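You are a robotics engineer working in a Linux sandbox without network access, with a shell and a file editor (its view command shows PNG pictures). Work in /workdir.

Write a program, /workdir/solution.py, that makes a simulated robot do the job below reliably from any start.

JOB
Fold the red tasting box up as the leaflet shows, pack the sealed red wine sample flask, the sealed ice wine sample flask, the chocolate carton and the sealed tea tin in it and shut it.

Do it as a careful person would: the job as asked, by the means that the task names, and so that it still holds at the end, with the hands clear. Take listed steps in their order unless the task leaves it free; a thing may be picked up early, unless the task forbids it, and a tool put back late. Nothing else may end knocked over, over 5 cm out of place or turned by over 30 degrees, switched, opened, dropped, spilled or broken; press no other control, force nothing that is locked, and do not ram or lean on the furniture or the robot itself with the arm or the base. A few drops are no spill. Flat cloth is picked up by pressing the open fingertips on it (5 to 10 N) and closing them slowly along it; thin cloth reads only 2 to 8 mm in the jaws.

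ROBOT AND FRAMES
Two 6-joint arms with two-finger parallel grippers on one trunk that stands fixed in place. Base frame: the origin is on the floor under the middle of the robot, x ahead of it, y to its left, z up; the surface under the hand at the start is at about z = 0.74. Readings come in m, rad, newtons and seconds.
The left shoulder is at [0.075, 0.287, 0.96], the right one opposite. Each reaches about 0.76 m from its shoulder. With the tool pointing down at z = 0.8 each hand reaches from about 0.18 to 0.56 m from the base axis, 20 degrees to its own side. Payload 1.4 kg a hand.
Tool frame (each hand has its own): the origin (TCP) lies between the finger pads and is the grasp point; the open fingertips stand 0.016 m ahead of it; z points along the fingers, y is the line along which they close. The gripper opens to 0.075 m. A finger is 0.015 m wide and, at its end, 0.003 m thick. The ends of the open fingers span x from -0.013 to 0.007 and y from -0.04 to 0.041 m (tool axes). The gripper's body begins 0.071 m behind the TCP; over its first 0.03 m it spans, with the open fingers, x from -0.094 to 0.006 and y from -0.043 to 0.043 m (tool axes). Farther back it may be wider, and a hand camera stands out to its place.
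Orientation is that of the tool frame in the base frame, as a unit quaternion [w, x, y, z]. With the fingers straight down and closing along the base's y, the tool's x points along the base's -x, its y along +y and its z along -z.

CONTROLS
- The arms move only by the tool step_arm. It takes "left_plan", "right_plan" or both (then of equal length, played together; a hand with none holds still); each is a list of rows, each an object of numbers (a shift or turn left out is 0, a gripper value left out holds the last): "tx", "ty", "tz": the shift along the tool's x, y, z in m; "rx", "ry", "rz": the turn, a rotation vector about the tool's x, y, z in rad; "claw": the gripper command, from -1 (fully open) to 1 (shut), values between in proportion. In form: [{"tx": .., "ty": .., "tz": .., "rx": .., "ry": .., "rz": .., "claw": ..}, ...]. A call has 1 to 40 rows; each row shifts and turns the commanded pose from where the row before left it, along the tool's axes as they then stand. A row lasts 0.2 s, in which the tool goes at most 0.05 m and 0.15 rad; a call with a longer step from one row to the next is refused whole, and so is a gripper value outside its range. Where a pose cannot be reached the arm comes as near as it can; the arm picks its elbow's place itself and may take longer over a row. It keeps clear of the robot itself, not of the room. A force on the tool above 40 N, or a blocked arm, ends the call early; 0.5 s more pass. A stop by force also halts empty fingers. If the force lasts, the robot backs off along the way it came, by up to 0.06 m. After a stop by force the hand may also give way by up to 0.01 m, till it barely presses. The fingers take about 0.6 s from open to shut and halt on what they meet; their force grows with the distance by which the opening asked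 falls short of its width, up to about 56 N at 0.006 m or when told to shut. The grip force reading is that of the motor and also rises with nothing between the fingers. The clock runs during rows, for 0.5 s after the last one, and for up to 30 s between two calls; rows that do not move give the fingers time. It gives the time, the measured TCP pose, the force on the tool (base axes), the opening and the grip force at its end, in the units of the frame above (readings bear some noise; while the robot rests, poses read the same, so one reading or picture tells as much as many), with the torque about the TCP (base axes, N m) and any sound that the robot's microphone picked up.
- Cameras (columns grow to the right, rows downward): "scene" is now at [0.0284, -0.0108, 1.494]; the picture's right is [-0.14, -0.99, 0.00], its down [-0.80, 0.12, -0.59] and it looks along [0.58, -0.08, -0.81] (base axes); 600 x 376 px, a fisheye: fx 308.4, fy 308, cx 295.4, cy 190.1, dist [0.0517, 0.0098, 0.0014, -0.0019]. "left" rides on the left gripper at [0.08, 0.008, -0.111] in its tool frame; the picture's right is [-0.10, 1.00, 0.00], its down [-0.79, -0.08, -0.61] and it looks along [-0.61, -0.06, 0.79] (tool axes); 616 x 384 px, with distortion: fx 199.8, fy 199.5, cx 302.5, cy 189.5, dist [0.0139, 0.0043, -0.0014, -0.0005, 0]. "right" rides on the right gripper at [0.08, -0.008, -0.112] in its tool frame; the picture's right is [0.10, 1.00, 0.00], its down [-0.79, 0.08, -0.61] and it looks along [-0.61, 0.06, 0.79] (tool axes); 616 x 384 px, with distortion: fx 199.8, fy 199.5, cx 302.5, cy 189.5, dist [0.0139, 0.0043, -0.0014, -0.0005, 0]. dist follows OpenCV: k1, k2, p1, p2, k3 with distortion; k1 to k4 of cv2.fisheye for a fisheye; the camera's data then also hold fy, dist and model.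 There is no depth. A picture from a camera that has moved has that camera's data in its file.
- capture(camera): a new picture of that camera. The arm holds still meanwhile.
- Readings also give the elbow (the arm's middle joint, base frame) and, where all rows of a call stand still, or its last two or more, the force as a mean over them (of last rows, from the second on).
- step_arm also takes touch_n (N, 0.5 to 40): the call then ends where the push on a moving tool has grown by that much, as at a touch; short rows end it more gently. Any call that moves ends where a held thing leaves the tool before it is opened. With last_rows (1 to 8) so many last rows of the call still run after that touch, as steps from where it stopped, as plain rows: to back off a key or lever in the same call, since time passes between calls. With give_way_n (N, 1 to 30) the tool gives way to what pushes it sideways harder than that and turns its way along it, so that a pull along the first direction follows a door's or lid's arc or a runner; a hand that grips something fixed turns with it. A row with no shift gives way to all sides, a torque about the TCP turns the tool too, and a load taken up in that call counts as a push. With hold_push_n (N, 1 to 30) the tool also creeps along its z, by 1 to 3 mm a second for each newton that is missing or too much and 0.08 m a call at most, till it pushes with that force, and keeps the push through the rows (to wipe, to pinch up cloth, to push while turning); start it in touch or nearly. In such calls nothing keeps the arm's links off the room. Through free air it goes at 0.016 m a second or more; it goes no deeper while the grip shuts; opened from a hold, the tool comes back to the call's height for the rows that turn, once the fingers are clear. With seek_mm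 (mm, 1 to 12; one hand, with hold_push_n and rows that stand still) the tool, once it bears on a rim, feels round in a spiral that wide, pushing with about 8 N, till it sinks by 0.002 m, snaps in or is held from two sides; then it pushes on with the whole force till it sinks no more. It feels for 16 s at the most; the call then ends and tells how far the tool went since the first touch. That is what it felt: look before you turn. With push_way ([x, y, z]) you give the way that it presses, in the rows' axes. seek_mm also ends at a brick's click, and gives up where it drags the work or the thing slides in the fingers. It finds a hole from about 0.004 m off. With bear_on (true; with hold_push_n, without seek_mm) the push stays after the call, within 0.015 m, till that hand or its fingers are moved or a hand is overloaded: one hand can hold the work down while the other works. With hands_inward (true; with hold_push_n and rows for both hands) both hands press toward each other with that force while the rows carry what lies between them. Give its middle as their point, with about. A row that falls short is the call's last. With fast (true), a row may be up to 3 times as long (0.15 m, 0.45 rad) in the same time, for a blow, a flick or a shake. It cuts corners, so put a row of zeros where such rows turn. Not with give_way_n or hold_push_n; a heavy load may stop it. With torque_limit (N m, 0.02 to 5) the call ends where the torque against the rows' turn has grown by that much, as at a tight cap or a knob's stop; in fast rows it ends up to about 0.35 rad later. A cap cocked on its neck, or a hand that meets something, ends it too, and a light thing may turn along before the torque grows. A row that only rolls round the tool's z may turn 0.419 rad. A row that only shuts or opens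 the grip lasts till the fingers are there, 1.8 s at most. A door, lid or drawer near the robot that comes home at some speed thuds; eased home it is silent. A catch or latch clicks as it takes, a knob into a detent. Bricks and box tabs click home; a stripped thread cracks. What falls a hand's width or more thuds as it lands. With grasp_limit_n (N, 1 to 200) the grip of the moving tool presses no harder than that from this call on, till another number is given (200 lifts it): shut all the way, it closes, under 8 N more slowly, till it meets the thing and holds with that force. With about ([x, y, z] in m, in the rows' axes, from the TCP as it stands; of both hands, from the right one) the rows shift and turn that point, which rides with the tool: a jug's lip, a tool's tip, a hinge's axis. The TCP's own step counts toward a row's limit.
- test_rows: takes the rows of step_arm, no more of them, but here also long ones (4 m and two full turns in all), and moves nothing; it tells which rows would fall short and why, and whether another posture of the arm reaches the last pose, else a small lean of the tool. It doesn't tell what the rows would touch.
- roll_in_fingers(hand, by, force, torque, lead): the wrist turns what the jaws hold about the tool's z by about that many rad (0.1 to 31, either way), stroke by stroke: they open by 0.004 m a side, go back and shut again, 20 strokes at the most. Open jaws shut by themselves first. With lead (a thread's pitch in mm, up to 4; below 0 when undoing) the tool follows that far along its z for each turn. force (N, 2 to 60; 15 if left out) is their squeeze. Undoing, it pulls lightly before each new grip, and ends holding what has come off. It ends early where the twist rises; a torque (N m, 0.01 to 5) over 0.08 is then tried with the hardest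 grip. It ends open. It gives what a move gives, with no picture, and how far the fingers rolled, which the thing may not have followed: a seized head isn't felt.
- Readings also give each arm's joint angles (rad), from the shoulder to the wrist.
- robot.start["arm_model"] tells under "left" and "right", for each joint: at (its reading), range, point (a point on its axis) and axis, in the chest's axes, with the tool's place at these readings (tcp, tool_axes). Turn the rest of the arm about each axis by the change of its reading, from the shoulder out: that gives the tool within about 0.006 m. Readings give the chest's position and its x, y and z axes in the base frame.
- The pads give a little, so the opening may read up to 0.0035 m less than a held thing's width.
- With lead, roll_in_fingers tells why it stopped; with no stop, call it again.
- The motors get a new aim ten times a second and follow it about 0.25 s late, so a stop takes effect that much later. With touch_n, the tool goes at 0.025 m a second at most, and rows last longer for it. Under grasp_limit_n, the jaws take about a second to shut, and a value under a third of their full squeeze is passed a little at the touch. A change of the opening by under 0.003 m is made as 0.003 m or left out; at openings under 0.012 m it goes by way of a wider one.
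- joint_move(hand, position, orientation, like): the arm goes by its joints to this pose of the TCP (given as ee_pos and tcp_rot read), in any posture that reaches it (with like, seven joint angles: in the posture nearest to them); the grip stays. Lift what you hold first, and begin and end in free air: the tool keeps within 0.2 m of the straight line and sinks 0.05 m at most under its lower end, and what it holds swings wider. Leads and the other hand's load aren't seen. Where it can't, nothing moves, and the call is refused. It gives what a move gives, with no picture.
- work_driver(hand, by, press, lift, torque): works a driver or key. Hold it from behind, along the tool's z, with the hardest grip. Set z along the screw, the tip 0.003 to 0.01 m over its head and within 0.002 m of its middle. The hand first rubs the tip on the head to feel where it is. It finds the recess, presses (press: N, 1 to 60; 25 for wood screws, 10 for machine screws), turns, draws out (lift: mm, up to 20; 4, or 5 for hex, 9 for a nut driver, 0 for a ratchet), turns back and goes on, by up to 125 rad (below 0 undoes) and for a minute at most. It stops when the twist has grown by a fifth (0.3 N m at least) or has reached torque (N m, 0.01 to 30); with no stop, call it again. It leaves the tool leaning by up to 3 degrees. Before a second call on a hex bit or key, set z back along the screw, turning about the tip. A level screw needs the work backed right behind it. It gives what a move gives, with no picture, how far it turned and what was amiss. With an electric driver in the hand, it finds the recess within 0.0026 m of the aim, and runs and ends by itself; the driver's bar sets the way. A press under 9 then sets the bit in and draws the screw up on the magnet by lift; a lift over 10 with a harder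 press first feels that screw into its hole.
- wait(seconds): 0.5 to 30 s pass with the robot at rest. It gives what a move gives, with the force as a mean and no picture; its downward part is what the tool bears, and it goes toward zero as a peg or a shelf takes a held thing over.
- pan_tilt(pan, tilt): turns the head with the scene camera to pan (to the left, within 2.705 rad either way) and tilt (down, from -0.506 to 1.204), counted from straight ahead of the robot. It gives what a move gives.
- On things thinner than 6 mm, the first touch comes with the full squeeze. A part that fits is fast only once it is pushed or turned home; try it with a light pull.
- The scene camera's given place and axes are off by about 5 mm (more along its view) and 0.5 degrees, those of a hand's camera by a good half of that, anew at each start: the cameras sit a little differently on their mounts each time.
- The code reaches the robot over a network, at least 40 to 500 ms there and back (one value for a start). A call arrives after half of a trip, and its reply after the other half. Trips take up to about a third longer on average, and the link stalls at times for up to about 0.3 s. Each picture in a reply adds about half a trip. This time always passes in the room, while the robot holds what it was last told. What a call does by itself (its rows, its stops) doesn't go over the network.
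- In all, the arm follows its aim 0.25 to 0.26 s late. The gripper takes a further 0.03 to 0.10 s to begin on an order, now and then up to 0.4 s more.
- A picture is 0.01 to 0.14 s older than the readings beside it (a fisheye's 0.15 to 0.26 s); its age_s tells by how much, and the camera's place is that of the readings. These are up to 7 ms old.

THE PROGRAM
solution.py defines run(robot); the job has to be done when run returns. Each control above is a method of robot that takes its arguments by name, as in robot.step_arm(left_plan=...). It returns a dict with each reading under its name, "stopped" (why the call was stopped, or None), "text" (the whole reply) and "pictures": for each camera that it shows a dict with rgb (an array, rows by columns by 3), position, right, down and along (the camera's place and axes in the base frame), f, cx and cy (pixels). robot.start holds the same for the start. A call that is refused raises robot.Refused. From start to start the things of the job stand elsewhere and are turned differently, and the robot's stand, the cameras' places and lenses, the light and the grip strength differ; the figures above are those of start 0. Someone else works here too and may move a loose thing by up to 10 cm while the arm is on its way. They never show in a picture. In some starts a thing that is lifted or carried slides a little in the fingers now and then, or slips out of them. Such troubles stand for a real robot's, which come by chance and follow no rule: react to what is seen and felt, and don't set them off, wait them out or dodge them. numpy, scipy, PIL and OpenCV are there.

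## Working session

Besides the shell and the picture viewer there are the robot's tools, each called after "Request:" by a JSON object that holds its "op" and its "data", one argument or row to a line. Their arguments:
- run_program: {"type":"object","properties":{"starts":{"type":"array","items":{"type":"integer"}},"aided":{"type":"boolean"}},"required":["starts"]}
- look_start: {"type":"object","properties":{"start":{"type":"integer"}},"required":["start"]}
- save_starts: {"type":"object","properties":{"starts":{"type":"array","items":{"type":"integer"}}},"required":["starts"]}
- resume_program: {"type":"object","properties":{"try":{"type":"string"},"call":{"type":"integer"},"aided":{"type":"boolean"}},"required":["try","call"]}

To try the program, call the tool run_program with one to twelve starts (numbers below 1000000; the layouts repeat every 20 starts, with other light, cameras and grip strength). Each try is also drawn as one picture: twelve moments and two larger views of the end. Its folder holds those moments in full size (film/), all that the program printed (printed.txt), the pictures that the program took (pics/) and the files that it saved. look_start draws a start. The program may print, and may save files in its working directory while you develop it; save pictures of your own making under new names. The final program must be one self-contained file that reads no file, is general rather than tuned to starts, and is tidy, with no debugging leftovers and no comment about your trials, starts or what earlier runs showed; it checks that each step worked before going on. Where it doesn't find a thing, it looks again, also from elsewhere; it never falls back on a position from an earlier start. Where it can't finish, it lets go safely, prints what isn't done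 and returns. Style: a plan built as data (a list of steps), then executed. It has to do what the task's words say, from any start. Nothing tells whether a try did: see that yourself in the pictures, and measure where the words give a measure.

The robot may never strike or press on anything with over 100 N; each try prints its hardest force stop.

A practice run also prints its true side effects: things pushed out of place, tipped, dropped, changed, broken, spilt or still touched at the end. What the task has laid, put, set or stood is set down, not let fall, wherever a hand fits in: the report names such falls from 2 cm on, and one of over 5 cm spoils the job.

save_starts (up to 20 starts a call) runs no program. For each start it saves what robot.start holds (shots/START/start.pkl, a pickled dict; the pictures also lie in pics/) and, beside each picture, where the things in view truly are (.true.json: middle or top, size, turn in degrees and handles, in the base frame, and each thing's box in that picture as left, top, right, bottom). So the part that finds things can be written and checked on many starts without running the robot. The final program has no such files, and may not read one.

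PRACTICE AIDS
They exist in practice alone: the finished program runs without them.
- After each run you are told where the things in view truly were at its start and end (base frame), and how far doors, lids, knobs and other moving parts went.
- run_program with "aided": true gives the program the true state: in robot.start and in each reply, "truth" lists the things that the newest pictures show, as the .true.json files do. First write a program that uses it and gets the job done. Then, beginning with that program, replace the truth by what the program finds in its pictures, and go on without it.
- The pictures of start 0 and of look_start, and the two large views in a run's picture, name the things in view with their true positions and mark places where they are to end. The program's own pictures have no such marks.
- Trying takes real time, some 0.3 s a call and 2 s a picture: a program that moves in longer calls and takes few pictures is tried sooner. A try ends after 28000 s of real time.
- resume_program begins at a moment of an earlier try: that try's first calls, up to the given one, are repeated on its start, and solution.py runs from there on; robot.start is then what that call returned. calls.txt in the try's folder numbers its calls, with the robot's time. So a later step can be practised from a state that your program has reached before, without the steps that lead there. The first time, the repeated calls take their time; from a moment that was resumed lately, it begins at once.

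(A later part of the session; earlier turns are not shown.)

View /workdir/view/a.jpg

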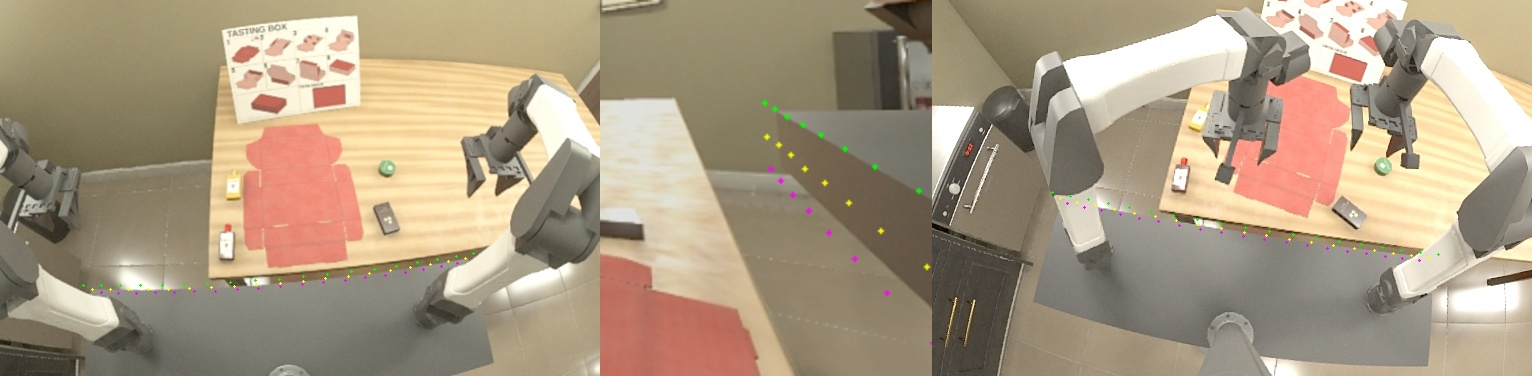

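```bash
cd /workdir; ls -la dev runs
```

```text
dev:
total 96
drwxr-xr-x 2 agent agent 4096 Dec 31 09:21 .
drwxr-xr-x 8 agent agent 4096 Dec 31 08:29 ..
-rw-r--r-- 1 agent agent 7278 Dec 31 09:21 base.py
-rw-r--r-- 1 agent agent  574 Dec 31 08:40 cal11.py
-rw-r--r-- 1 agent agent 1529 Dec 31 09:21 dry.py
-rw-r--r-- 1 agent agent 2450 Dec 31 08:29 e1.py
-rw-r--r-- 1 agent agent  995 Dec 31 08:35 e2.py
-rw-r--r-- 1 agent agent  501 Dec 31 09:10 e3.py
-rw-r--r-- 1 agent agent  385 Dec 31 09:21 e4.py
-rw-r--r-- 1 agent agent 4249 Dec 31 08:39 fit.py
-rw-r--r-- 1 agent agent 1853 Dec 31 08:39 kin.py
-rw-r--r-- 1 agent agent  141 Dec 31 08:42 last.sh
-rw-r--r-- 1 agent agent  593 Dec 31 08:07 lay.py
-rw-r--r-- 1 agent agent  339 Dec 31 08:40 mk.py
-rw-r--r-- 1 agent agent  854 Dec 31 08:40 mkcal.py
-rw-r--r-- 1 agent agent  565 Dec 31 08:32 mont.py
-rw-r--r-- 1 agent agent 1150 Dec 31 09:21 opthold.py
-rw-r--r-- 1 agent agent 3200 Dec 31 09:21 prim.py
-rw-r--r-- 1 agent agent  801 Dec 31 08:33 rect.py
-rw-r--r-- 1 agent agent 7910 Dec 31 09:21 rig.py
-rw-r--r-- 1 agent agent  877 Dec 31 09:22 t.py

runs:
total 48
drwxr-xr-x 12 agent agent 4096 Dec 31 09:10 .
drwxr-xr-x  8 agent agent 4096 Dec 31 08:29 ..
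drwxr-xr-x  3 agent agent 4096 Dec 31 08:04 002_start1
drwxr-xr-x  4 agent agent 4096 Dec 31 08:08 003_start3
drwxr-xr-x  4 agent agent 4096 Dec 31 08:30 004_start3
drwxr-xr-x  4 agent agent 4096 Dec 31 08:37 005_start11
drwxr-xr-x  4 agent agent 4096 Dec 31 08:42 006_start11
drwxr-xr-x  4 agent agent 4096 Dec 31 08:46 007_start11
drwxr-xr-x  4 agent agent 4096 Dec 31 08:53 008_start11
drwxr-xr-x  4 agent agent 4096 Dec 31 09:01 009_start11
drwxr-xr-x  4 agent agent 4096 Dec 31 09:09 010_start11
drwxr-xr-x  4 agent agent 4096 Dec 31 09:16 011_start11
```

```bash
cd /workdir; cat dev/base.py; echo ------; cat dev/rig.py
```

```text
import numpy as np, json, pickle, cv2, time
from scipy.spatial.transform import Rotation as Rot
def Rq(q): return Rot.from_quat([q[1],q[2],q[3],q[0]]).as_matrix()
def qR(R):
    q=Rot.from_matrix(R).as_quat(); return [float(q[3]),float(q[0]),float(q[1]),float(q[2])]
def rv(R): return Rot.from_matrix(R).as_rotvec()
def Rv(v): return cv2.Rodrigues(np.asarray(v,float))[0]
def Rx(a): return Rv([np.radians(a),0,0])
def Ry(a): return Rv([0,np.radians(a),0])
def Rz(a): return Rv([0,0,np.radians(a)])
DOWN=np.diag([-1.,1,-1])
J=[0,1,3,4,5,6]
class Chain:
    def __init__(s,st,h):
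        m=st['arm_model'][h]; c=np.array(st['chest position'])
        s.at=np.array(m['at'])[J]; s.lim=np.array(m['range'])[J]
        s.pt=np.array(m['point'])[J]+c; s.ax=np.array(m['axis'])[J]; s.ax/=np.linalg.norm(s.ax,axis=1)[:,None]
        s.p=np.array(m['tcp'])+c; s.R=Rot.from_matrix(np.array(m['tool_axes']).T).as_matrix()
    def fk(s,q,full=False):
        R=np.eye(3);t=np.zeros(3);P=[];A=[]
        for i in range(6):
            P.append(R@s.pt[i]+t);A.append(R@s.ax[i])
            Ri=Rv(s.ax[i]*(q[i]-s.at[i])); t=t+R@(s.pt[i]-Ri@s.pt[i]); R=R@Ri
        p=R@s.p+t
        if full: return p,R@s.R,np.array(P),np.array(A)
        return p,R@s.R
    def jac(s,q):
        p,R,P,A=s.fk(q,True); return p,R,np.vstack([np.cross(A,p-P).T,A.T])
    def ik(s,p,R,q):
        q=np.array(q,float)
        for _ in range(60):
            p0,R0,Jm=s.jac(q); e=np.r_[p-p0,0.2*rv(R@R0.T)]; Jm[3:]*=0.2
            if np.abs(e).max()<1e-5: break
            d=Jm.T@np.linalg.solve(Jm@Jm.T+1e-5*np.eye(6),e); q+=d*min(1,0.4/np.abs(d).max())
        return q,np.linalg.norm(e),min((q-s.lim[:,0]).min(),(s.lim[:,1]-q).min())
def rows(p0,R0,p1,R1,claw=None,step=0.04,turn=0.13,n=None):
    r=rv(R0.T@R1)
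    n=n or int(max(1,np.ceil(np.linalg.norm(p1-p0)/step),np.ceil(np.linalg.norm(r)/turn)))
    out=[];R=R0.copy();r=r/n
    for i in range(n):
        t=R.T@((p1-p0)/n)
        d=dict(tx=t[0],ty=t[1],tz=t[2],rx=r[0],ry=r[1],rz=r[2])
        if claw is not None: d['claw']=claw
        out.append({k:float(v) for k,v in d.items()}); R=R@Rv(r)
    return out
def project(c,P):
    P=np.asarray(P,float); X=(P-c['position'])@np.array([c['right'],c['down'],c['along']]).T
    d=c['dist']
    if c['model']=='fisheye':
        r=np.hypot(X[...,0],X[...,1])+1e-12; th=np.arctan2(r,X[...,2]); t2=th*th
        s=th*(1+t2*(d[0]+t2*(d[1]+t2*(d[2]+t2*d[3]))))/r; x,y=X[...,0]*s,X[...,1]*s
    else:
        z=np.maximum(X[...,2],1e-4); a,b=X[...,0]/z,X[...,1]/z; r2=a*a+b*b; k=1+r2*(d[0]+r2*(d[1]+r2*d[4]))
        x=a*k+2*d[2]*a*b+d[3]*(r2+2*a*a); y=b*k+d[2]*(r2+2*b*b)+2*d[3]*a*b
    return np.stack([c['f']*x+c['cx'],c['fy']*y+c['cy']],-1)
ARM0= {'left': {'at': [0.71122, 0.18535, 0.0, 1.46538, 1.49086, 1.56347, 0.70808], 'range': [[-2.58309, 3.01942], [-1.53589, 2.05949], [0.0, 0.0], [0.03491, 3.05433], [-1.53589, 1.53589], [0.03491, 3.10669], [-2.05949, 2.05949]], 'point': [[0.06, 0.3, -0.0409], [0.0751, 0.2869, 0.0], [0.0751, 0.2869, 0.0], [0.112, 0.2552, 0.2595], [0.3006, 0.0926, 0.2998], [0.3305, 0.0668, 0.2258], [0.3005, 0.0924, 0.1905]], 'axis': [[0.0, 0.0, -1.0], [0.6528, 0.7575, 0.0], [0.0, 0.0, 0.0], [0.6528, 0.7575, 0.0], [0.6528, 0.7575, 0.0], [0.7575, -0.6528, 0.0002], [0.0046, 0.0056, 1.0]], 'slides': [False, False, False, False, False, False, False], 'tcp': [0.2559, 0.0918, 0.0597], 'tool_axes': [[-1.0, 0.0032, 0.0046], [0.0032, 1.0, -0.0056], [-0.0046, -0.0056, -1.0]]}, 'right': {'at': [0.42813, 0.0829, 0.0, 1.67237, 1.38213, 1.56469, 0.42865], 'range': [[-2.58309, 3.01942], [-1.53589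, 2.05949], [0.0, 0.0], [0.03491, 3.05433], [-1.53589, 1.53589], [0.03491, 3.10669], [-2.05949, 2.05949]], 'point': [[0.06, -0.3, -0.0409], [0.0782, -0.2917, 0.0], [0.0782, -0.2917, 0.0], [0.0981, -0.2826, 0.2631], [0.3272, -0.178, 0.2771], [0.3634, -0.1615, 0.2033], [0.3275, -0.1777, 0.1678]], 'axis': [[0.0, 0.0, 1.0], [-0.4152, 0.9097, 0.0], [0.0, 0.0, 0.0], [-0.4152, 0.9097, 0.0], [-0.4152, 0.9097, 0.0], [-0.9097, -0.4152, -0.0041], [0.0012, 0.0072, -1.0]], 'slides': [False, False, False, False, False, False, False], 'tcp': [0.2837, -0.1767, 0.0368], 'tool_axes': [[-1.0, 0.0004, -0.0012], [0.0004, 1.0, 0.0072], [0.0012, 0.0072, -1.0]]}}
def _finger():
    out=[]
    for h,r in ((3,2.),(9,2.5),(16,3.2),(24,4.4),(33,6),(44,9),(56,12.5),(68,14)):
        lo=6-(12.5+0.85*h+max(0,h-50)*1.4)
        for x in np.linspace(6-r,lo+r,int((6-lo)/(1.6*r+1))+1): out.append((x,r,-h,r))
    return np.array(out)/1000
FINGER=_finger()
PALM=np.array([(x,y,-91,14) for x in (-6,-31,-57,-82) for y in (-34,-11,11,34)]+[(-44,0,-h,30) for h in (120,145,170,190)]+[(-82,0,-115,18)]+[(x,0,-134,7) for x in range(-10,80,12)]+[(88,0,-135,20)])/1000
def spheres(ch,q,w):
    p,R,P,A=ch.fk(q,True); tip=p+R[:,2]*0.016
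    F=FINGER+[0,w/2,0,0]; S=np.vstack([F,F*[1,-1,1,1],PALM]); S[:,:3]=S[:,:3]@R.T+tip
    c=P[5]-R[:,2]*0.0353; up=(P[4]-c)/np.linalg.norm(P[4]-c)
    o=[(c+up*d,0.033) for d in (0.045,0.075)]+[((c+P[3])/2+up*0.035,0.03)]+[(P[3]+A[3]*d,0.036) for d in (-0.015,0.015)]
    e=P[2]+np.cross(P[3]-P[2],A[2])/0.252*0.05
    o+=[(e+(P[3]-e)*t,0.034) for t in np.linspace(0.1,0.9,7)]+[(P[2],0.055)]+[(P[1]+(P[2]-P[1])*t,0.04) for t in (0,.25,.5,.75)]
    return np.vstack([S,[np.r_[a,r] for a,r in o]])
def gap(A,B):
    from scipy.spatial.distance import cdist
    return (cdist(A[:,:3],B[:,:3])-A[:,3:]-B[:,3]).min()
def cs(a): return np.cos(np.radians(a)),np.sin(np.radians(a))
def _panels():
    P={'F':(None,(0,0),(1,0),[(-65,-106),(65,-106),(65,106),(-65,106)]),
     'FW':('F',(-65,0),(-1,0),[(-65,-106),(-65,106),(-117,106),(-117,-106)]),
     'WT':('FW',(-117,0),(-1,0),[(-117,-106),(-117,106),(-121,104),(-121,-104)]),
     'IW':('WT',(-121,0),(-1,0),[(-121,-103.6),(-121,103.6),(-171.5,100.8),(-171.5,-100.8)]),
     'BW':('F',(65,0),(1,0),[(65,-104),(117,-104),(117,104),(65,104)]),
     'L':('BW',(117,0),(1,0),[(117,-102),(238.2,-102),(238.2,102),(117,102)]),
     'T':('L',(238.2,0),(1,0),[(238.2,-98),(283.2,-86),(283.2,86),(238.2,98)])}
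    for n,s in (('L',1),('R',-1)):
        m=lambda L:[(a,b*s) for a,b in L][::s]
        P[n+'S']=('F',(0,106*s),(0,s),m([(-62.5,106),(62.5,106),(62.5,157.2),(-62.5,157.2)]))
        P[n+'FE']=(n+'S',(-62.5,130*s),(-1,0),m([(-62.5,108),(-62.5,157.2),(-102,156.2),(-121.7,146.3),(-121.7,108)]))
        P[n+'BE']=(n+'S',(62.5,130*s),(1,0),m([(62.5,108),(119.3,108),(119.3,146.1),(99.8,156.1),(62.5,157.2)]))
        P[n+'F']=('L',(170,102*s),(0,s),m([(120.9,102),(234.1,102),(216.3,147),(170.2,147),(142.7,132.1),(127.3,118.2)]))
    return P
PANELS=_panels()
def frames(A):
    T={}
    for n,(par,H,d,poly) in PANELS.items():
        if par is None: T[n]=(np.eye(3),np.array([0,0,0.8])); continue
        R=Rv(np.cross([*d,0],[0,0,1])*np.radians(A.get(n,0))); H=np.array([*H,0.]); R0,t0=T[par]
        T[n]=(R0@R,t0+R0@(H-R@H))
    return T
def boxgap(S,A,skip=('F',)):
    """S spheres in box mm"""
    out={}
    for n,(R,t) in frames(A).items():
        if n in skip: continue
        X=(S[:,:3]-t)@R; V=np.array(PANELS[n][3],float); E=np.roll(V,-1,0)-V; N=np.c_[E[:,1],-E[:,0]]/np.linalg.norm(E,axis=1)[:,None]
        d=np.maximum((X[:,:2]@N.T-(V*N).sum(1)).max(1),0); out[n]=(np.hypot(d,X[:,2])-S[:,3]-0.8).min()
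    return out
------
TIP=np.array([0,0,0.016])
HANDS=('left','right')
def ori(yaw=0,pitch=0,roll=0): return Rz(yaw)@Ry(pitch)@Rx(roll)@DOWN
class Unreach(Exception): pass
def load(R,P,A):
    com=[(P[1]+P[2])/2,(P[2]+P[3])/2,P[4],P[5]+R[:,2]*0.04]; ms=[1.4,1.0,0.8,0.7]; first=[1,2,3,5]
    return np.array([sum(-9.8*m*(A[j,0]*(c-P[j])[1]-A[j,1]*(c-P[j])[0]) for m,c,f in zip(ms,com,first) if j<=f) for j in range(6)])
def basis(ch,q):
    p,R,P,A=ch.fk(q,True); tip=p+R@TIP; Jm=np.vstack([np.cross(A,tip-P).T,A.T]); tau=load(R,P,A); Z=np.zeros((3,3)); I=np.eye(3)
    arm=np.hstack([Jm,np.block([[I,np.cross(I,tip-P[0]).T],[Z,I]]),(Jm*tau)[:,1:5],(Jm*np.tanh(tau/0.05))[:,3:5]])
    cam=p+R@[0.08,0,-0.111]
    return tip,R,arm,np.block([[R,np.cross(R.T,tip-cam).T],[Z,R]])
PRIOR=np.r_[[.02]*3,[.05]*3,[.006]*3,[.015]*3,[.003]*2,[.01]*2,[.005]*2,[.002]*3,[.004]*3]
STIFF=np.array([75,70,75,12,11,10.])
def I(v): return ','.join(str(int(round(x))) for x in v)
def angles(T):
    ab=lambda n:''.join(w[0] for w in n.split()[3:]).upper()
    return ' '.join(sorted(f"{ab(t['name'])}={t['now']:.0f}" for t in T or [] if 'now' in t and abs(t['now'])>0.5))+''.join(f" B{I(np.array(t['centre'])*1000)},{t['yaw']+90:.0f},{t['tilt']:.0f}" for t in T or [] if t['name']=='red tasting box')
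TRACE=[]
class Rig:
    def __init__(s,robot):
        s.robot=robot; st=robot.start; s.out=open('out.txt','w'); s.log=[]; s.npic=0; s.states={}
        s.ch={h:Chain({'arm_model':ARM0,'chest position':[0,0,0.96]},h) for h in HANDS}
        s.cal=CAL
        if STATE: s.__dict__.update(pickle.loads(STATE))
        else:
            s.last={k:v for k,v in st.items() if k!='pictures'}; s.cmd={h:s.read(h) for h in HANDS}; s.truth={}; s.calls=0; s.B=np.array(BOX)
            s.bias={h:np.zeros(6) for h in HANDS}; s.aim={h:s.true(h)+(0.075,np.zeros(6)) for h in HANDS}; s.w={h:0.075 for h in HANDS}; s.note(st)
    def call(s,name,**kw):
        r=getattr(s.robot,name)(**kw); s.calls+=1
        if 'left_ee_pos' in r: s.last={k:v for k,v in r.items() if k not in('pictures','truth')}
        s.T=r.get('truth'); s.note(r); s.mark(); return r
    def mark(s): s.states[s.calls]=pickle.dumps({k:getattr(s,k) for k in 'last cmd truth calls B bias aim w'.split()})
    def say(s,*a): print(*a,file=s.out,flush=True)
    def note(s,r):
        for t in r.get('truth') or []: s.truth[t['name'].replace('red tasting box','box').replace('box ','')]=t
    def read(s,h): return np.array(s.last[h+'_ee_pos']),Rq(s.last[h+'_tcp_rot'])
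    def q(s,h): return s.ch[h].ik(*s.read(h),np.array(s.last[h+'_joint angles'])[J])[0]
    def true(s,h):
        tip,R,A,_=basis(s.ch[h],s.q(h)); d=A@s.cal[h][:18]; return tip+d[:3],Rv(d[3:])@R
    def solve(s,h,tip,R,q):
        for _ in range(2):
            d=basis(s.ch[h],q)[2]@s.cal[h][:18]; Rr=Rv(-d[3:])@R
            q,e,m=s.ch[h].ik(tip-d[:3]-Rr@TIP,Rr,q)
        return q,e,m
    def P(s,p,R,w=None,at=(0,0,0),F=(0,0,0)):
        Rb=Rz(s.B[2]); R=Rb@R; F=Rb@F; r=R@np.array(at)/1000
        return (np.array([s.B[0],s.B[1],0.74])+Rb@np.array(p)/1000-r,R,None if w is None else w/1000,np.r_[F,np.cross(r,F)])
    def inbox(s,p): return (Rz(-s.B[2])@(p-[s.B[0],s.B[1],0.74])*1000)
    def go(s,step=0.03,turn=0.11,quiet=False,opts={},**paths):
        paths={h:(w if isinstance(w,list) else [w]) for h,w in paths.items()}
        plan={h:[] for h in paths}; cur=dict(s.cmd); aim=dict(s.aim); q={h:s.solve(h,*s.aim[h][:2],s.q(h))[0] for h in HANDS}; low=1
        for k in range(max(map(len,paths.values()))):
            W={h:w[min(k,len(w)-1)] for h,w in paths.items()}
            W={h:(w[0],w[1],aim[h][2] if w[2] is None else w[2],w[3]) for h,w in W.items()}
            n=int(max(max(1,np.ceil(np.linalg.norm(W[h][0]-aim[h][0])/step-1e-6),np.ceil(np.linalg.norm(W[h][3]-aim[h][3])/2),np.ceil(np.linalg.norm(rv(aim[h][1].T@W[h][1]))/turn-1e-6)) for h in W))
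            for i in range(1,n+1):
                for h in W:
                    mix=lambda j:aim[h][j]+(W[h][j]-aim[h][j])*i/n
                    q[h],e,m=s.solve(h,mix(0),aim[h][1]@Rv(rv(aim[h][1].T@W[h][1])*i/n),q[h])
                    qc=q[h]+s.bias[h]+s.ch[h].jac(q[h])[2].T@(mix(3)+np.r_[0,0,0,np.cross(W[h][1]@TIP,mix(3)[:3])])/STIFF
                    m=min((qc-s.ch[h].lim[:,0]).min(),(s.ch[h].lim[:,1]-qc).min())
                    if e>1e-3 or m<0.012: raise Unreach(f'{h} wp {k} {s.inbox(np.array(W[h][0])).round()} q {qc.round(2)}')
                    T=s.ch[h].fk(qc)
                    plan[h]+=rows(*cur[h],*T,claw=float(np.clip(1-2*mix(2)/0.075,-1,1)),n=1); cur[h]=T
                SS={h:spheres(s.ch[h],q[h]+s.cal[h][:6]*[0,0,0,1,1,1]*0.5,(W[h][2]*i+aim[h][2]*(n-i))/n if h in W else aim[h][2]) for h in HANDS}
                low=min(low,gap(*SS.values())); TRACE.append((s.calls+1,SS))
            aim.update(W)
        if low<0.008: s.say('   gap call',s.calls+1,round(low*1000))
        N=len(plan[h])
        for a in range(0,N,40):
            r=s.call('step_arm',**{h+'_plan':plan[h][a:a+40] for h in plan},**opts)
            extra=[(k,r[k]) for k in r if not any(x in k for x in ('allow','_ee_pos','_tcp_rot','contact_force','wrist_torque','gripper_width','finger_force','joint angles','_elbow','chest','head pan','mean force')) and k not in ('stopped','text','time','truth','pictures')]
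            if r['stopped'] or extra: s.say('   !!',r['stopped'],extra)
            if r['stopped'] or any('out of reach' in k for k in r):
                for h in plan: cur[h]=s.read(h); aim[h]=s.true(h)+(aim[h][2],np.zeros(6))
                break
        s.cmd=cur; s.aim=aim; s.mark()
        if not quiet:
            for h in plan: s.show(h)
        return r
    def show(s,h):
        t=s.inbox(s.true(h)[0]); r=s.last
        s.say(f'  #{s.calls} {h[0]}',I(t),'e',I(t-s.inbox(s.aim[h][0])),'F',I(r[h+'_contact_force']),'w',round(r[h+'_gripper_width']*1000),angles(s.T))
    def settle(s,*hs,n=3,tol=0.0012):
        for i in range(n):
            bad=[h for h in hs if np.linalg.norm(s.true(h)[0]-s.aim[h][0])>tol]
            if not bad: break
            for h in bad: q=s.q(h); s.bias[h]=s.bias[h]+0.8*(s.solve(h,*s.aim[h][:2],q)[0]-q)
            s.go(quiet=True,**{h:s.aim[h] for h in bad})
    def wait(s,t): return s.call('wait',seconds=t)
    def cap(s,c,tag=''):
        r=s.call('capture',camera=c); s.note(r); p=r['pictures'][c]; s.mark()
        s.log.append(dict(cam=c,pic=p,read=s.last,truth=r.get('truth'),cmd=dict(s.cmd),tag=tag,true={h:s.true(h) for h in HANDS},B=s.B.copy()))
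        cv2.imwrite(f'v{s.npic:02d}_{tag}_{c}.png',p['rgb'][...,::-1]); s.npic+=1
        return p
    def state(s,tag,c='scene',sync=False):
        s.cap(c,tag); T=s.log[-1]['truth'] or []
        ab=lambda n:''.join(w[0] for w in n.split()[3:]).upper()
        b=s.truth.get('box',{})
        if sync: s.B=np.array([b['centre'][0],b['centre'][1],b['yaw']+90]); s.mark()
        s.say(f'#{s.calls} [{tag}] t={s.last["time"]}',b.get('centre'),b.get('yaw'),b.get('tilt'),' '.join(sorted(f"{ab(t['name'])}={t['now']:.0f}" for t in T if 'now' in t and abs(t['now'])>0.5)))
    def sync(s):
        M={'':(0,0),' front wall':(-65,0),' back wall':(65,0),' left side':(0,106),' right side':(0,-106)}; T={t['name'][15:]:t for t in s.T or [] if t['name'].startswith('red tast')}
        K=[k for k in M if k in T]
        if len(K)<2: s.say('nosync'); return
        a=np.array([M[k] for k in K])/1000; b=np.array([T[k].get('pivot',T[k]['centre'])[:2] for k in K])
        H=(a-a.mean(0)).T@(b-b.mean(0)); y=np.degrees(np.arctan2(H[0,1]-H[1,0],H[0,0]+H[1,1]))
        s.B=np.r_[b.mean(0)-Rz(y)[:2,:2]@a.mean(0),y]; s.mark()
    def save(s): pickle.dump(s.log,open('log.pkl','wb')); pickle.dump(s.states,open('states.pkl','wb'))
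def run(robot):
    np.set_printoptions(suppress=True,linewidth=200)
    g=Rig(robot)
    try: main(g)
    except Exception:
        import traceback; g.say(traceback.format_exc()[-600:])
    g.save()
```

```bash
cd /workdir; cat dev/prim.py; echo ------; cat dev/e4.py; echo -----; cat dev/mk.py; echo ------; cat dev/dry.py; echo -----; cat dev/last.sh; echo ----; cat dev/fit.py; echo; cut -c1-300 dev/cal11.py
```

```text
DRY=False
UP=np.array([0,0,1.]); MIR=np.diag([1.,-1,1])
def other(h): return 'left' if h=='right' else 'right'
def SG(h): return 1 if h=='left' else -1
def mir(h,R): return R if h=='left' else MIR@R@MIR
def here(g,h):
    return g.inbox(g.aim[h][0]),Rz(-g.B[2])@g.aim[h][1]
def over(g,h,p,R,w,z=85,at=(0,0,0)):
    p0,R0=here(g,h)
    return [g.P((p0[0],p0[1],max(z,p0[2])),R0),g.P((p[0],p[1],max(z,p[2])),R,w,at),g.P(p,R,w,at)]
def press(g,h,p,R,F=(0,0,-16)): return g.P((p[0],p[1],2),R,0,F=F)
def lift(g,h,H,d,L,R0,hold,top=72,f=9):
    H=np.array([*H,0.]); d=np.array([*d,0.]); ax=np.cross(d,UP); o=other(h); P=g.P
    lean=lambda a:Rv(ax*np.radians(a))@R0
    at=-2*np.sign(R0[:,1]@d)*np.array([0,1,0])+np.array([6,0,0])*np.clip(-R0[2,0]*10,-1,1)
    rad=lambda a:d*cs(a)[0]+UP*cs(a)[1]
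    for k in range(3):
        g.settle(h,tol=0.0025)
        g.go(step=0.005,quiet=True,**{h:[P(H+d*(L+6),lean(15),0,at,-2*UP),P(H+d*L,lean(15),0,at,-3*d-2*UP),P(H+d*L,lean(15),0,at,-f*d-2*UP)],o:[press(g,o,*hold),press(g,o,*hold),press(g,o,*hold,F=d*f*0.7-16*UP)]})
        A=[0,3,7,12,19,28,38,48,60,72,84,96]; A=[a for a in A if a<=top]
        g.go(step=0.02,**{h:[P(H+L*rad(a),lean(15+a*0.15),0,at,-f*(1-a/240)*rad(a)+min(3,1+a*0.3)*rad(a+90)) for a in A],o:[press(g,o,*hold,F=d*f*0.7*(1-a/120)-16*UP) for a in A]})
        t,Rt=g.true(h); t=g.inbox(t+Rt@at/1000)-H; ok=np.hypot(t@d,t[2])>L-9 or DRY
        if ok: return lean,at,rad,H,d
        g.say('lost')
        g.go(quiet=True,**{h:[P(H+d*(L+12)+UP*55,lean(15),0,at),P(H+d*(L+11)+UP*6,lean(15),0,at)],o:press(g,o,*hold)})
    raise Exception('no lift')
def lift_start(h,H,d,L,R0):
    H=np.array([*H,0.]); d=np.array([*d,0.]); ax=np.cross(d,UP)
    return H+d*(L+13)+UP*8,Rv(ax*np.radians(15))@R0,0
def flap(g,h,H,d,L,R0,hold,to,secs,back=30,ft=3.5):
    o=other(h); P=g.P
    g.go(quiet=True,**{h:over(g,h,*lift_start(h,H,d,L,R0)),o:over(g,o,(*hold[0],8),hold[1],0)})
    g.settle(h,o,tol=0.0025,n=1)
    g.go(quiet=True,step=0.006,**{o:[press(g,o,*hold,F=(0,0,0)),press(g,o,*hold)]}); g.sync()
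    lean,at,rad,H,d=lift(g,h,H,d,L,R0,hold,top=72 if to else 96)
    if not to: return
    R=lean(-back); r=L-13
    path=[P(H+(L+6)*rad(55),lean(15),0,at),P(H+d*(L+8)+UP*30,lean(-5),0,at),P(H+d*(L+3)+UP*13,R,0,at)]
    g.go(**{h:path,o:press(g,o,*hold)},quiet=True); g.show(h)
    path=[P(H+L*rad(a)-13*rad(75),R,0,at,min(2.5,(a-33)*0.1)*rad(a+90)) for a in (33,47,61,75)]+[P(H+r*rad(a)+UP,R,0,at,2.5*rad(a+90)) for a in np.linspace(75,to,6)[1:]]
    path.append(P(H+r*rad(to)+UP,R,0,at,ft*rad(to+90)))
    g.go(step=0.012,**{h:path}); g.wait(secs)
    g.go(step=0.02,**{h:[P(H+(r+3)*rad(a),R,0,at) for a in (to-25,100,65)]})
def ear(g,h,e,to=152,secs=3):
    P=g.P; sg=SG(h); R=ori(0,-20); z=33; r=36; vw=109; vo=vw+6
    def W(u,vi,z=z,vo=vo): return P((e*(62.5+u),sg*(vi+vo)/2,z),R,vo-vi)
    g.go(quiet=True,**{h:over(g,h,(e*(62.5+r+4),sg*(vw+16),z),R,0,z=70)}); g.settle(h,tol=0.0025,n=1)
    path=[W(r+4,vw+6)]+[W(r*cs(a)[0]+8*cs(a)[1],vw-r*cs(a)[1]+max(0,5*cs(a)[0])) for a in (30,60,90,115,135,to)]
    g.go(step=0.012,**{h:path}); g.wait(secs); g.cap(h,'ear')
    g.go(step=0.02,**{h:[W(-10,vw-r),W(14,vw-r),W(24,vw-r+4),W(24,vw-r+4,70)]})
------
def main(g):
    g.call('pan_tilt',pan=0.1,tilt=1.1); g.cap('scene')
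    for h in HANDS:
        sg=SG(h)
        flap(g,h,(0,106*sg),(0,sg),51,ori(0),((0,-35*sg),mir(h,ori(20,-10,22))),142,6)
        ear(g,h,-1); ear(g,h,1); g.state('ears')
    hold=((25,-45),ori(20,-10,25))
    flap(g,'left',(-119,15),(-1,0),52.5,ori(-90),hold,0,0)
    g.cap('left');g.cap('right'); g.cap('scene')
-----
import sys,pickle,glob
st=None
if len(sys.argv)>2: st=pickle.load(open(glob.glob(f'/workdir/runs/{sys.argv[2]}*/states.pkl')[0],'rb'))[int(sys.argv[3])]
rd=lambda n:open(f'/workdir/dev/{n}.py').read()
open('/workdir/solution.py','w').write(rd('base')+rd('cal11')+f'STATE={st!r}\n'+rd('rig')+''.join(rd(n) for n in sys.argv[1].split(',')))
------
# kinematic dry run of solution.py (experiment harness)
import os,sys; os.makedirs('/tmp/dry',exist_ok=True); os.chdir('/tmp/dry')
exec(open('/workdir/solution.py').read())
DRY=True
class Fake:
    def __init__(s):
        s.start=pickle.load(open('/workdir/shots/11/start.pkl','rb')); s.r={k:v for k,v in s.start.items() if k not in('arm_model',)}
        s.ch={h:Chain(s.start,h) for h in HANDS}
        s.c={h:(np.array(s.r[h+'_ee_pos']),Rq(s.r[h+'_tcp_rot'])) for h in HANDS}
        if STATE: d=pickle.loads(STATE); s.r.update(d['last']); s.c=dict(d['cmd'])
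    def step_arm(s,**k):
        for h in HANDS:
            if h+'_plan' not in k: continue
            p,R=s.c[h]; q=np.array(s.r[h+'_joint angles'])[J]; n=len(k[h+'_plan'])
            for w in k[h+'_plan']:
                t=np.array([w['tx'],w['ty'],w['tz']]); r=[w['rx'],w['ry'],w['rz']]; assert np.linalg.norm(t)<=0.05 and np.linalg.norm(r)<=0.15,(t,r)
                p=p+R@t; R=R@Rv(r); q=s.ch[h].ik(p,R,q)[0]
            s.c[h]=(p,R); s.r.update({h+'_ee_pos':p,h+'_tcp_rot':qR(R),h+'_joint angles':np.insert(q,2,0),h+'_gripper_width':(1-w['claw'])*0.0375})
        s.r['time']+=0.2*n+0.7; return dict(s.r)
    def wait(s,seconds): s.r['time']+=seconds; return dict(s.r)
    def pan_tilt(s,**k): return dict(s.r)
    def capture(s,camera): return dict(pictures=s.start['pictures'])
f=Fake(); t0=f.r['time']; run(f)
print(''.join(l for l in open('out.txt') if not l.startswith('  #') and 'nosync' not in l and '] t=' not in l),'sim s',round(f.r['time']-t0))
-----
d=$(ls -d /workdir/runs/*/ | tail -1); echo $d; date; cut -c1-260 $d/out.txt; python3 /workdir/dev/mont.py ${1:-4} ${2:-0.7} $(ls $d/v*.png)
----
import sys; sys.path.insert(0,'/workdir/dev')
from base import *
from scipy.ndimage import map_coordinates
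from scipy.optimize import least_squares
HALF=np.array([(-171.5,0),(-171.5,40),(-173.5,41),(-173.5,75),(-171.5,76),(-171.5,100.8),(-121,103.6),(-121.7,107.9),(-121.7,146.3),(-102,156.2),(-62,157.2),(62,157.2),(99.8,156.1),(119.3,146.1),(119.3,108),(120.9,102),(127.3,118.2),(142.7,132.1),(170.2,147.1),(216.3,147),(234.1,102.3),(238.2,98.1),(283.2,86),(283.2,0)],float)/1000
SKIP={1,3,6,14,20}
def samples(H,ds=0.004):
    out=[]
    for sg in (1,-1):
        for i in range(len(H)-1):
            if i in SKIP: continue
            L=np.linalg.norm(HALF[i+1]-HALF[i]); n=max(2,int(L/ds))
            for t in (np.arange(n)+0.5)/n: out.append((i,t,sg))
    return np.array(out)
S=samples(HALF)
def pts(H,S=S):
    i=S[:,0].astype(int); t=S[:,1:2]; P=H[i]*(1-t)+H[i+1]*t; D=H[i+1]-H[i]; D=D/np.linalg.norm(D,axis=1)[:,None]
    N=np.c_[-D[:,1],D[:,0]]; m=np.c_[np.ones(len(S)),S[:,2]]; z=np.zeros((len(S),1))
    return np.hstack([P*m,z]),np.hstack([D*m,z]),np.hstack([N*m,z])
def moved(c,x):
    R=Rv(x[3:]); d=dict(c); d['position']=c['position']+x[:3]
    for k in ('right','down','along'): d[k]=R@c[k]
    return d
TH=0.0016
def world(c,B,H,S=S):
    P,D,N=pts(H,S); R=Rz(B[2]); P=P@R.T+[B[0],B[1],0.74]; D=D@R.T; N=N@R.T
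    P[:,2]+=TH*(np.einsum('ij,ij->i',c['position']-P,N)<0)
    return P,D,N
def search(c,P,D,N,rad):
    im=c['rgb'].astype(np.float32); h,w=im.shape[:2]
    a=project(c,P); t=project(c,P+D*1e-3)-a; n=np.c_[-t[:,1],t[:,0]]; n/=np.linalg.norm(n,axis=1)[:,None]+1e-12
    n*=np.sign(np.einsum('ij,ij->i',project(c,P+N*1e-3)-a,n))[:,None]
    ok=(a[:,0]>4)&(a[:,0]<w-5)&(a[:,1]>4)&(a[:,1]<h-5)&((P-c['position'])@c['along']>0.03)
    s=np.arange(-rad-2.5,rad+2.51,0.5); X=a[:,None]+s[None,:,None]*n[:,None]; X=np.clip(X,-10,1000).astype(np.float32)
    V=cv2.remap(im,X[...,0],X[...,1],cv2.INTER_LINEAR); r,g=V[...,0],V[...,1]
    red=(g<0.52*r)&(r>70); wood=(g>0.58*r)&(r>110)&(V[...,2]<0.85*r)
    grad=g[:,6:-4]-g[:,4:-6]; sc=np.where(red[:,:-10]&wood[:,10:],grad,0)
    k=sc.argmax(1); ii=np.arange(len(k)); ok&=sc[ii,k]>8
    idx=np.clip(k[:,None]+np.arange(-3,4),0,grad.shape[1]-1); wgt=np.maximum(grad[ii[:,None],idx],0)+1e-6
    off=(s[5:-5][idx]*wgt).sum(1)/wgt.sum(1)
    return ok,a+off[:,None]*n,n
def fitcam(c,B,H=HALF):
    x=np.zeros(6)
    for rad in (25,12,6,3,3):
        P,D,N=world(c,B,H); ok,m,n=search(moved(c,x),P,D,N,rad)
        f=lambda x:np.r_[np.einsum('ij,ij->i',project(moved(c,x),P[ok])-m[ok],n[ok]),x[:3]/0.05,x[3:]/0.3]
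        r=least_squares(f,x,loss='cauchy',f_scale=max(0.4,rad/8),x_scale=[.01]*3+[.05]*3); x=r.x
    return x,ok,m,n,np.median(np.abs(r.fun)),np.sqrt(np.diag(np.linalg.inv(r.jac.T@r.jac)))*0.3
def boxpose(T):
    T={t['name']:t for t in T}; b=T['red tasting box']; return [b['centre'][0],b['centre'][1],b['yaw']+90]
if __name__=='__main__':
    L=[l for l in pickle.load(open(sys.argv[1]+'/log.pkl','rb')) if l['tag'] in('cal','init')]
    B=[0.4024,0.0472,0.6]; H=HALF.copy()
    for it in range(2):
        F=[fitcam(l['pic'],B,H) for l in L]
        use=[i for i,f in enumerate(F) if f[1].sum()>60 and f[4]<0.5]
        def res(z):
            Hh=z[:H.size].reshape(-1,2)/1000; o=[(Hh-HALF).ravel()*300,[Hh[0,1]*1e5,Hh[-1,1]*1e5]]
            for j,i in enumerate(use):
                x,ok,m,n=F[i][:4]; c=L[i]['pic']
                o.append(np.einsum('ij,ij->i',project(moved(c,z[H.size+6*j:][:6]/1000),world(c,B,Hh,S[ok])[0])-m[ok],n[ok]))
            return np.concatenate(o)
        r=least_squares(res,np.r_[H.ravel(),np.concatenate([F[i][0] for i in use])]*1000,loss='cauchy',f_scale=0.4,max_nfev=8)
        H=r.x[:H.size].reshape(-1,2)/1000
    print((H*1000).round(1).tolist())
    for l in L:
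        x,ok,m,n,e,sd=fitcam(l['pic'],B,H); h=l['cam']
        if h=='scene': print(x,e); continue
        p=np.array(l['read'][h+'_ee_pos']); R=Rq(l['read'][h+'_tcp_rot']); cp=l['pic']['position']
        dp=cp+x[:3]+Rv(x[3:])@(p-cp)-p
        print(h[0],ok.sum(),round(e,2),'q',np.array(l['read'][h+'_joint angles'])[J].round(2),'dp',(dp*1000).round(1),'dR',np.degrees(x[3:]).round(1),'tool',np.degrees(R.T@x[3:]).round(1),'sd',(sd[:3].max()*1000).round(1))

CAL={h:np.array(v) for h,v in {'left': [-0.007172, -0.000243, -0.009569, -0.067332, -0.029279, 0.061534, -0.014072, 0.001896, 0.00044, 0.006031, -0.015252, 0.004034, 0.000624, 0.002292, 0.005343, -0.004236, 0.002538, 0.002653, -0.00188, 5e-05, 0.001059, 0.000706, -0.00273, -0.000419], 'right': [0.00
BOX=[0.4024, 0.0472, 0.6]
```

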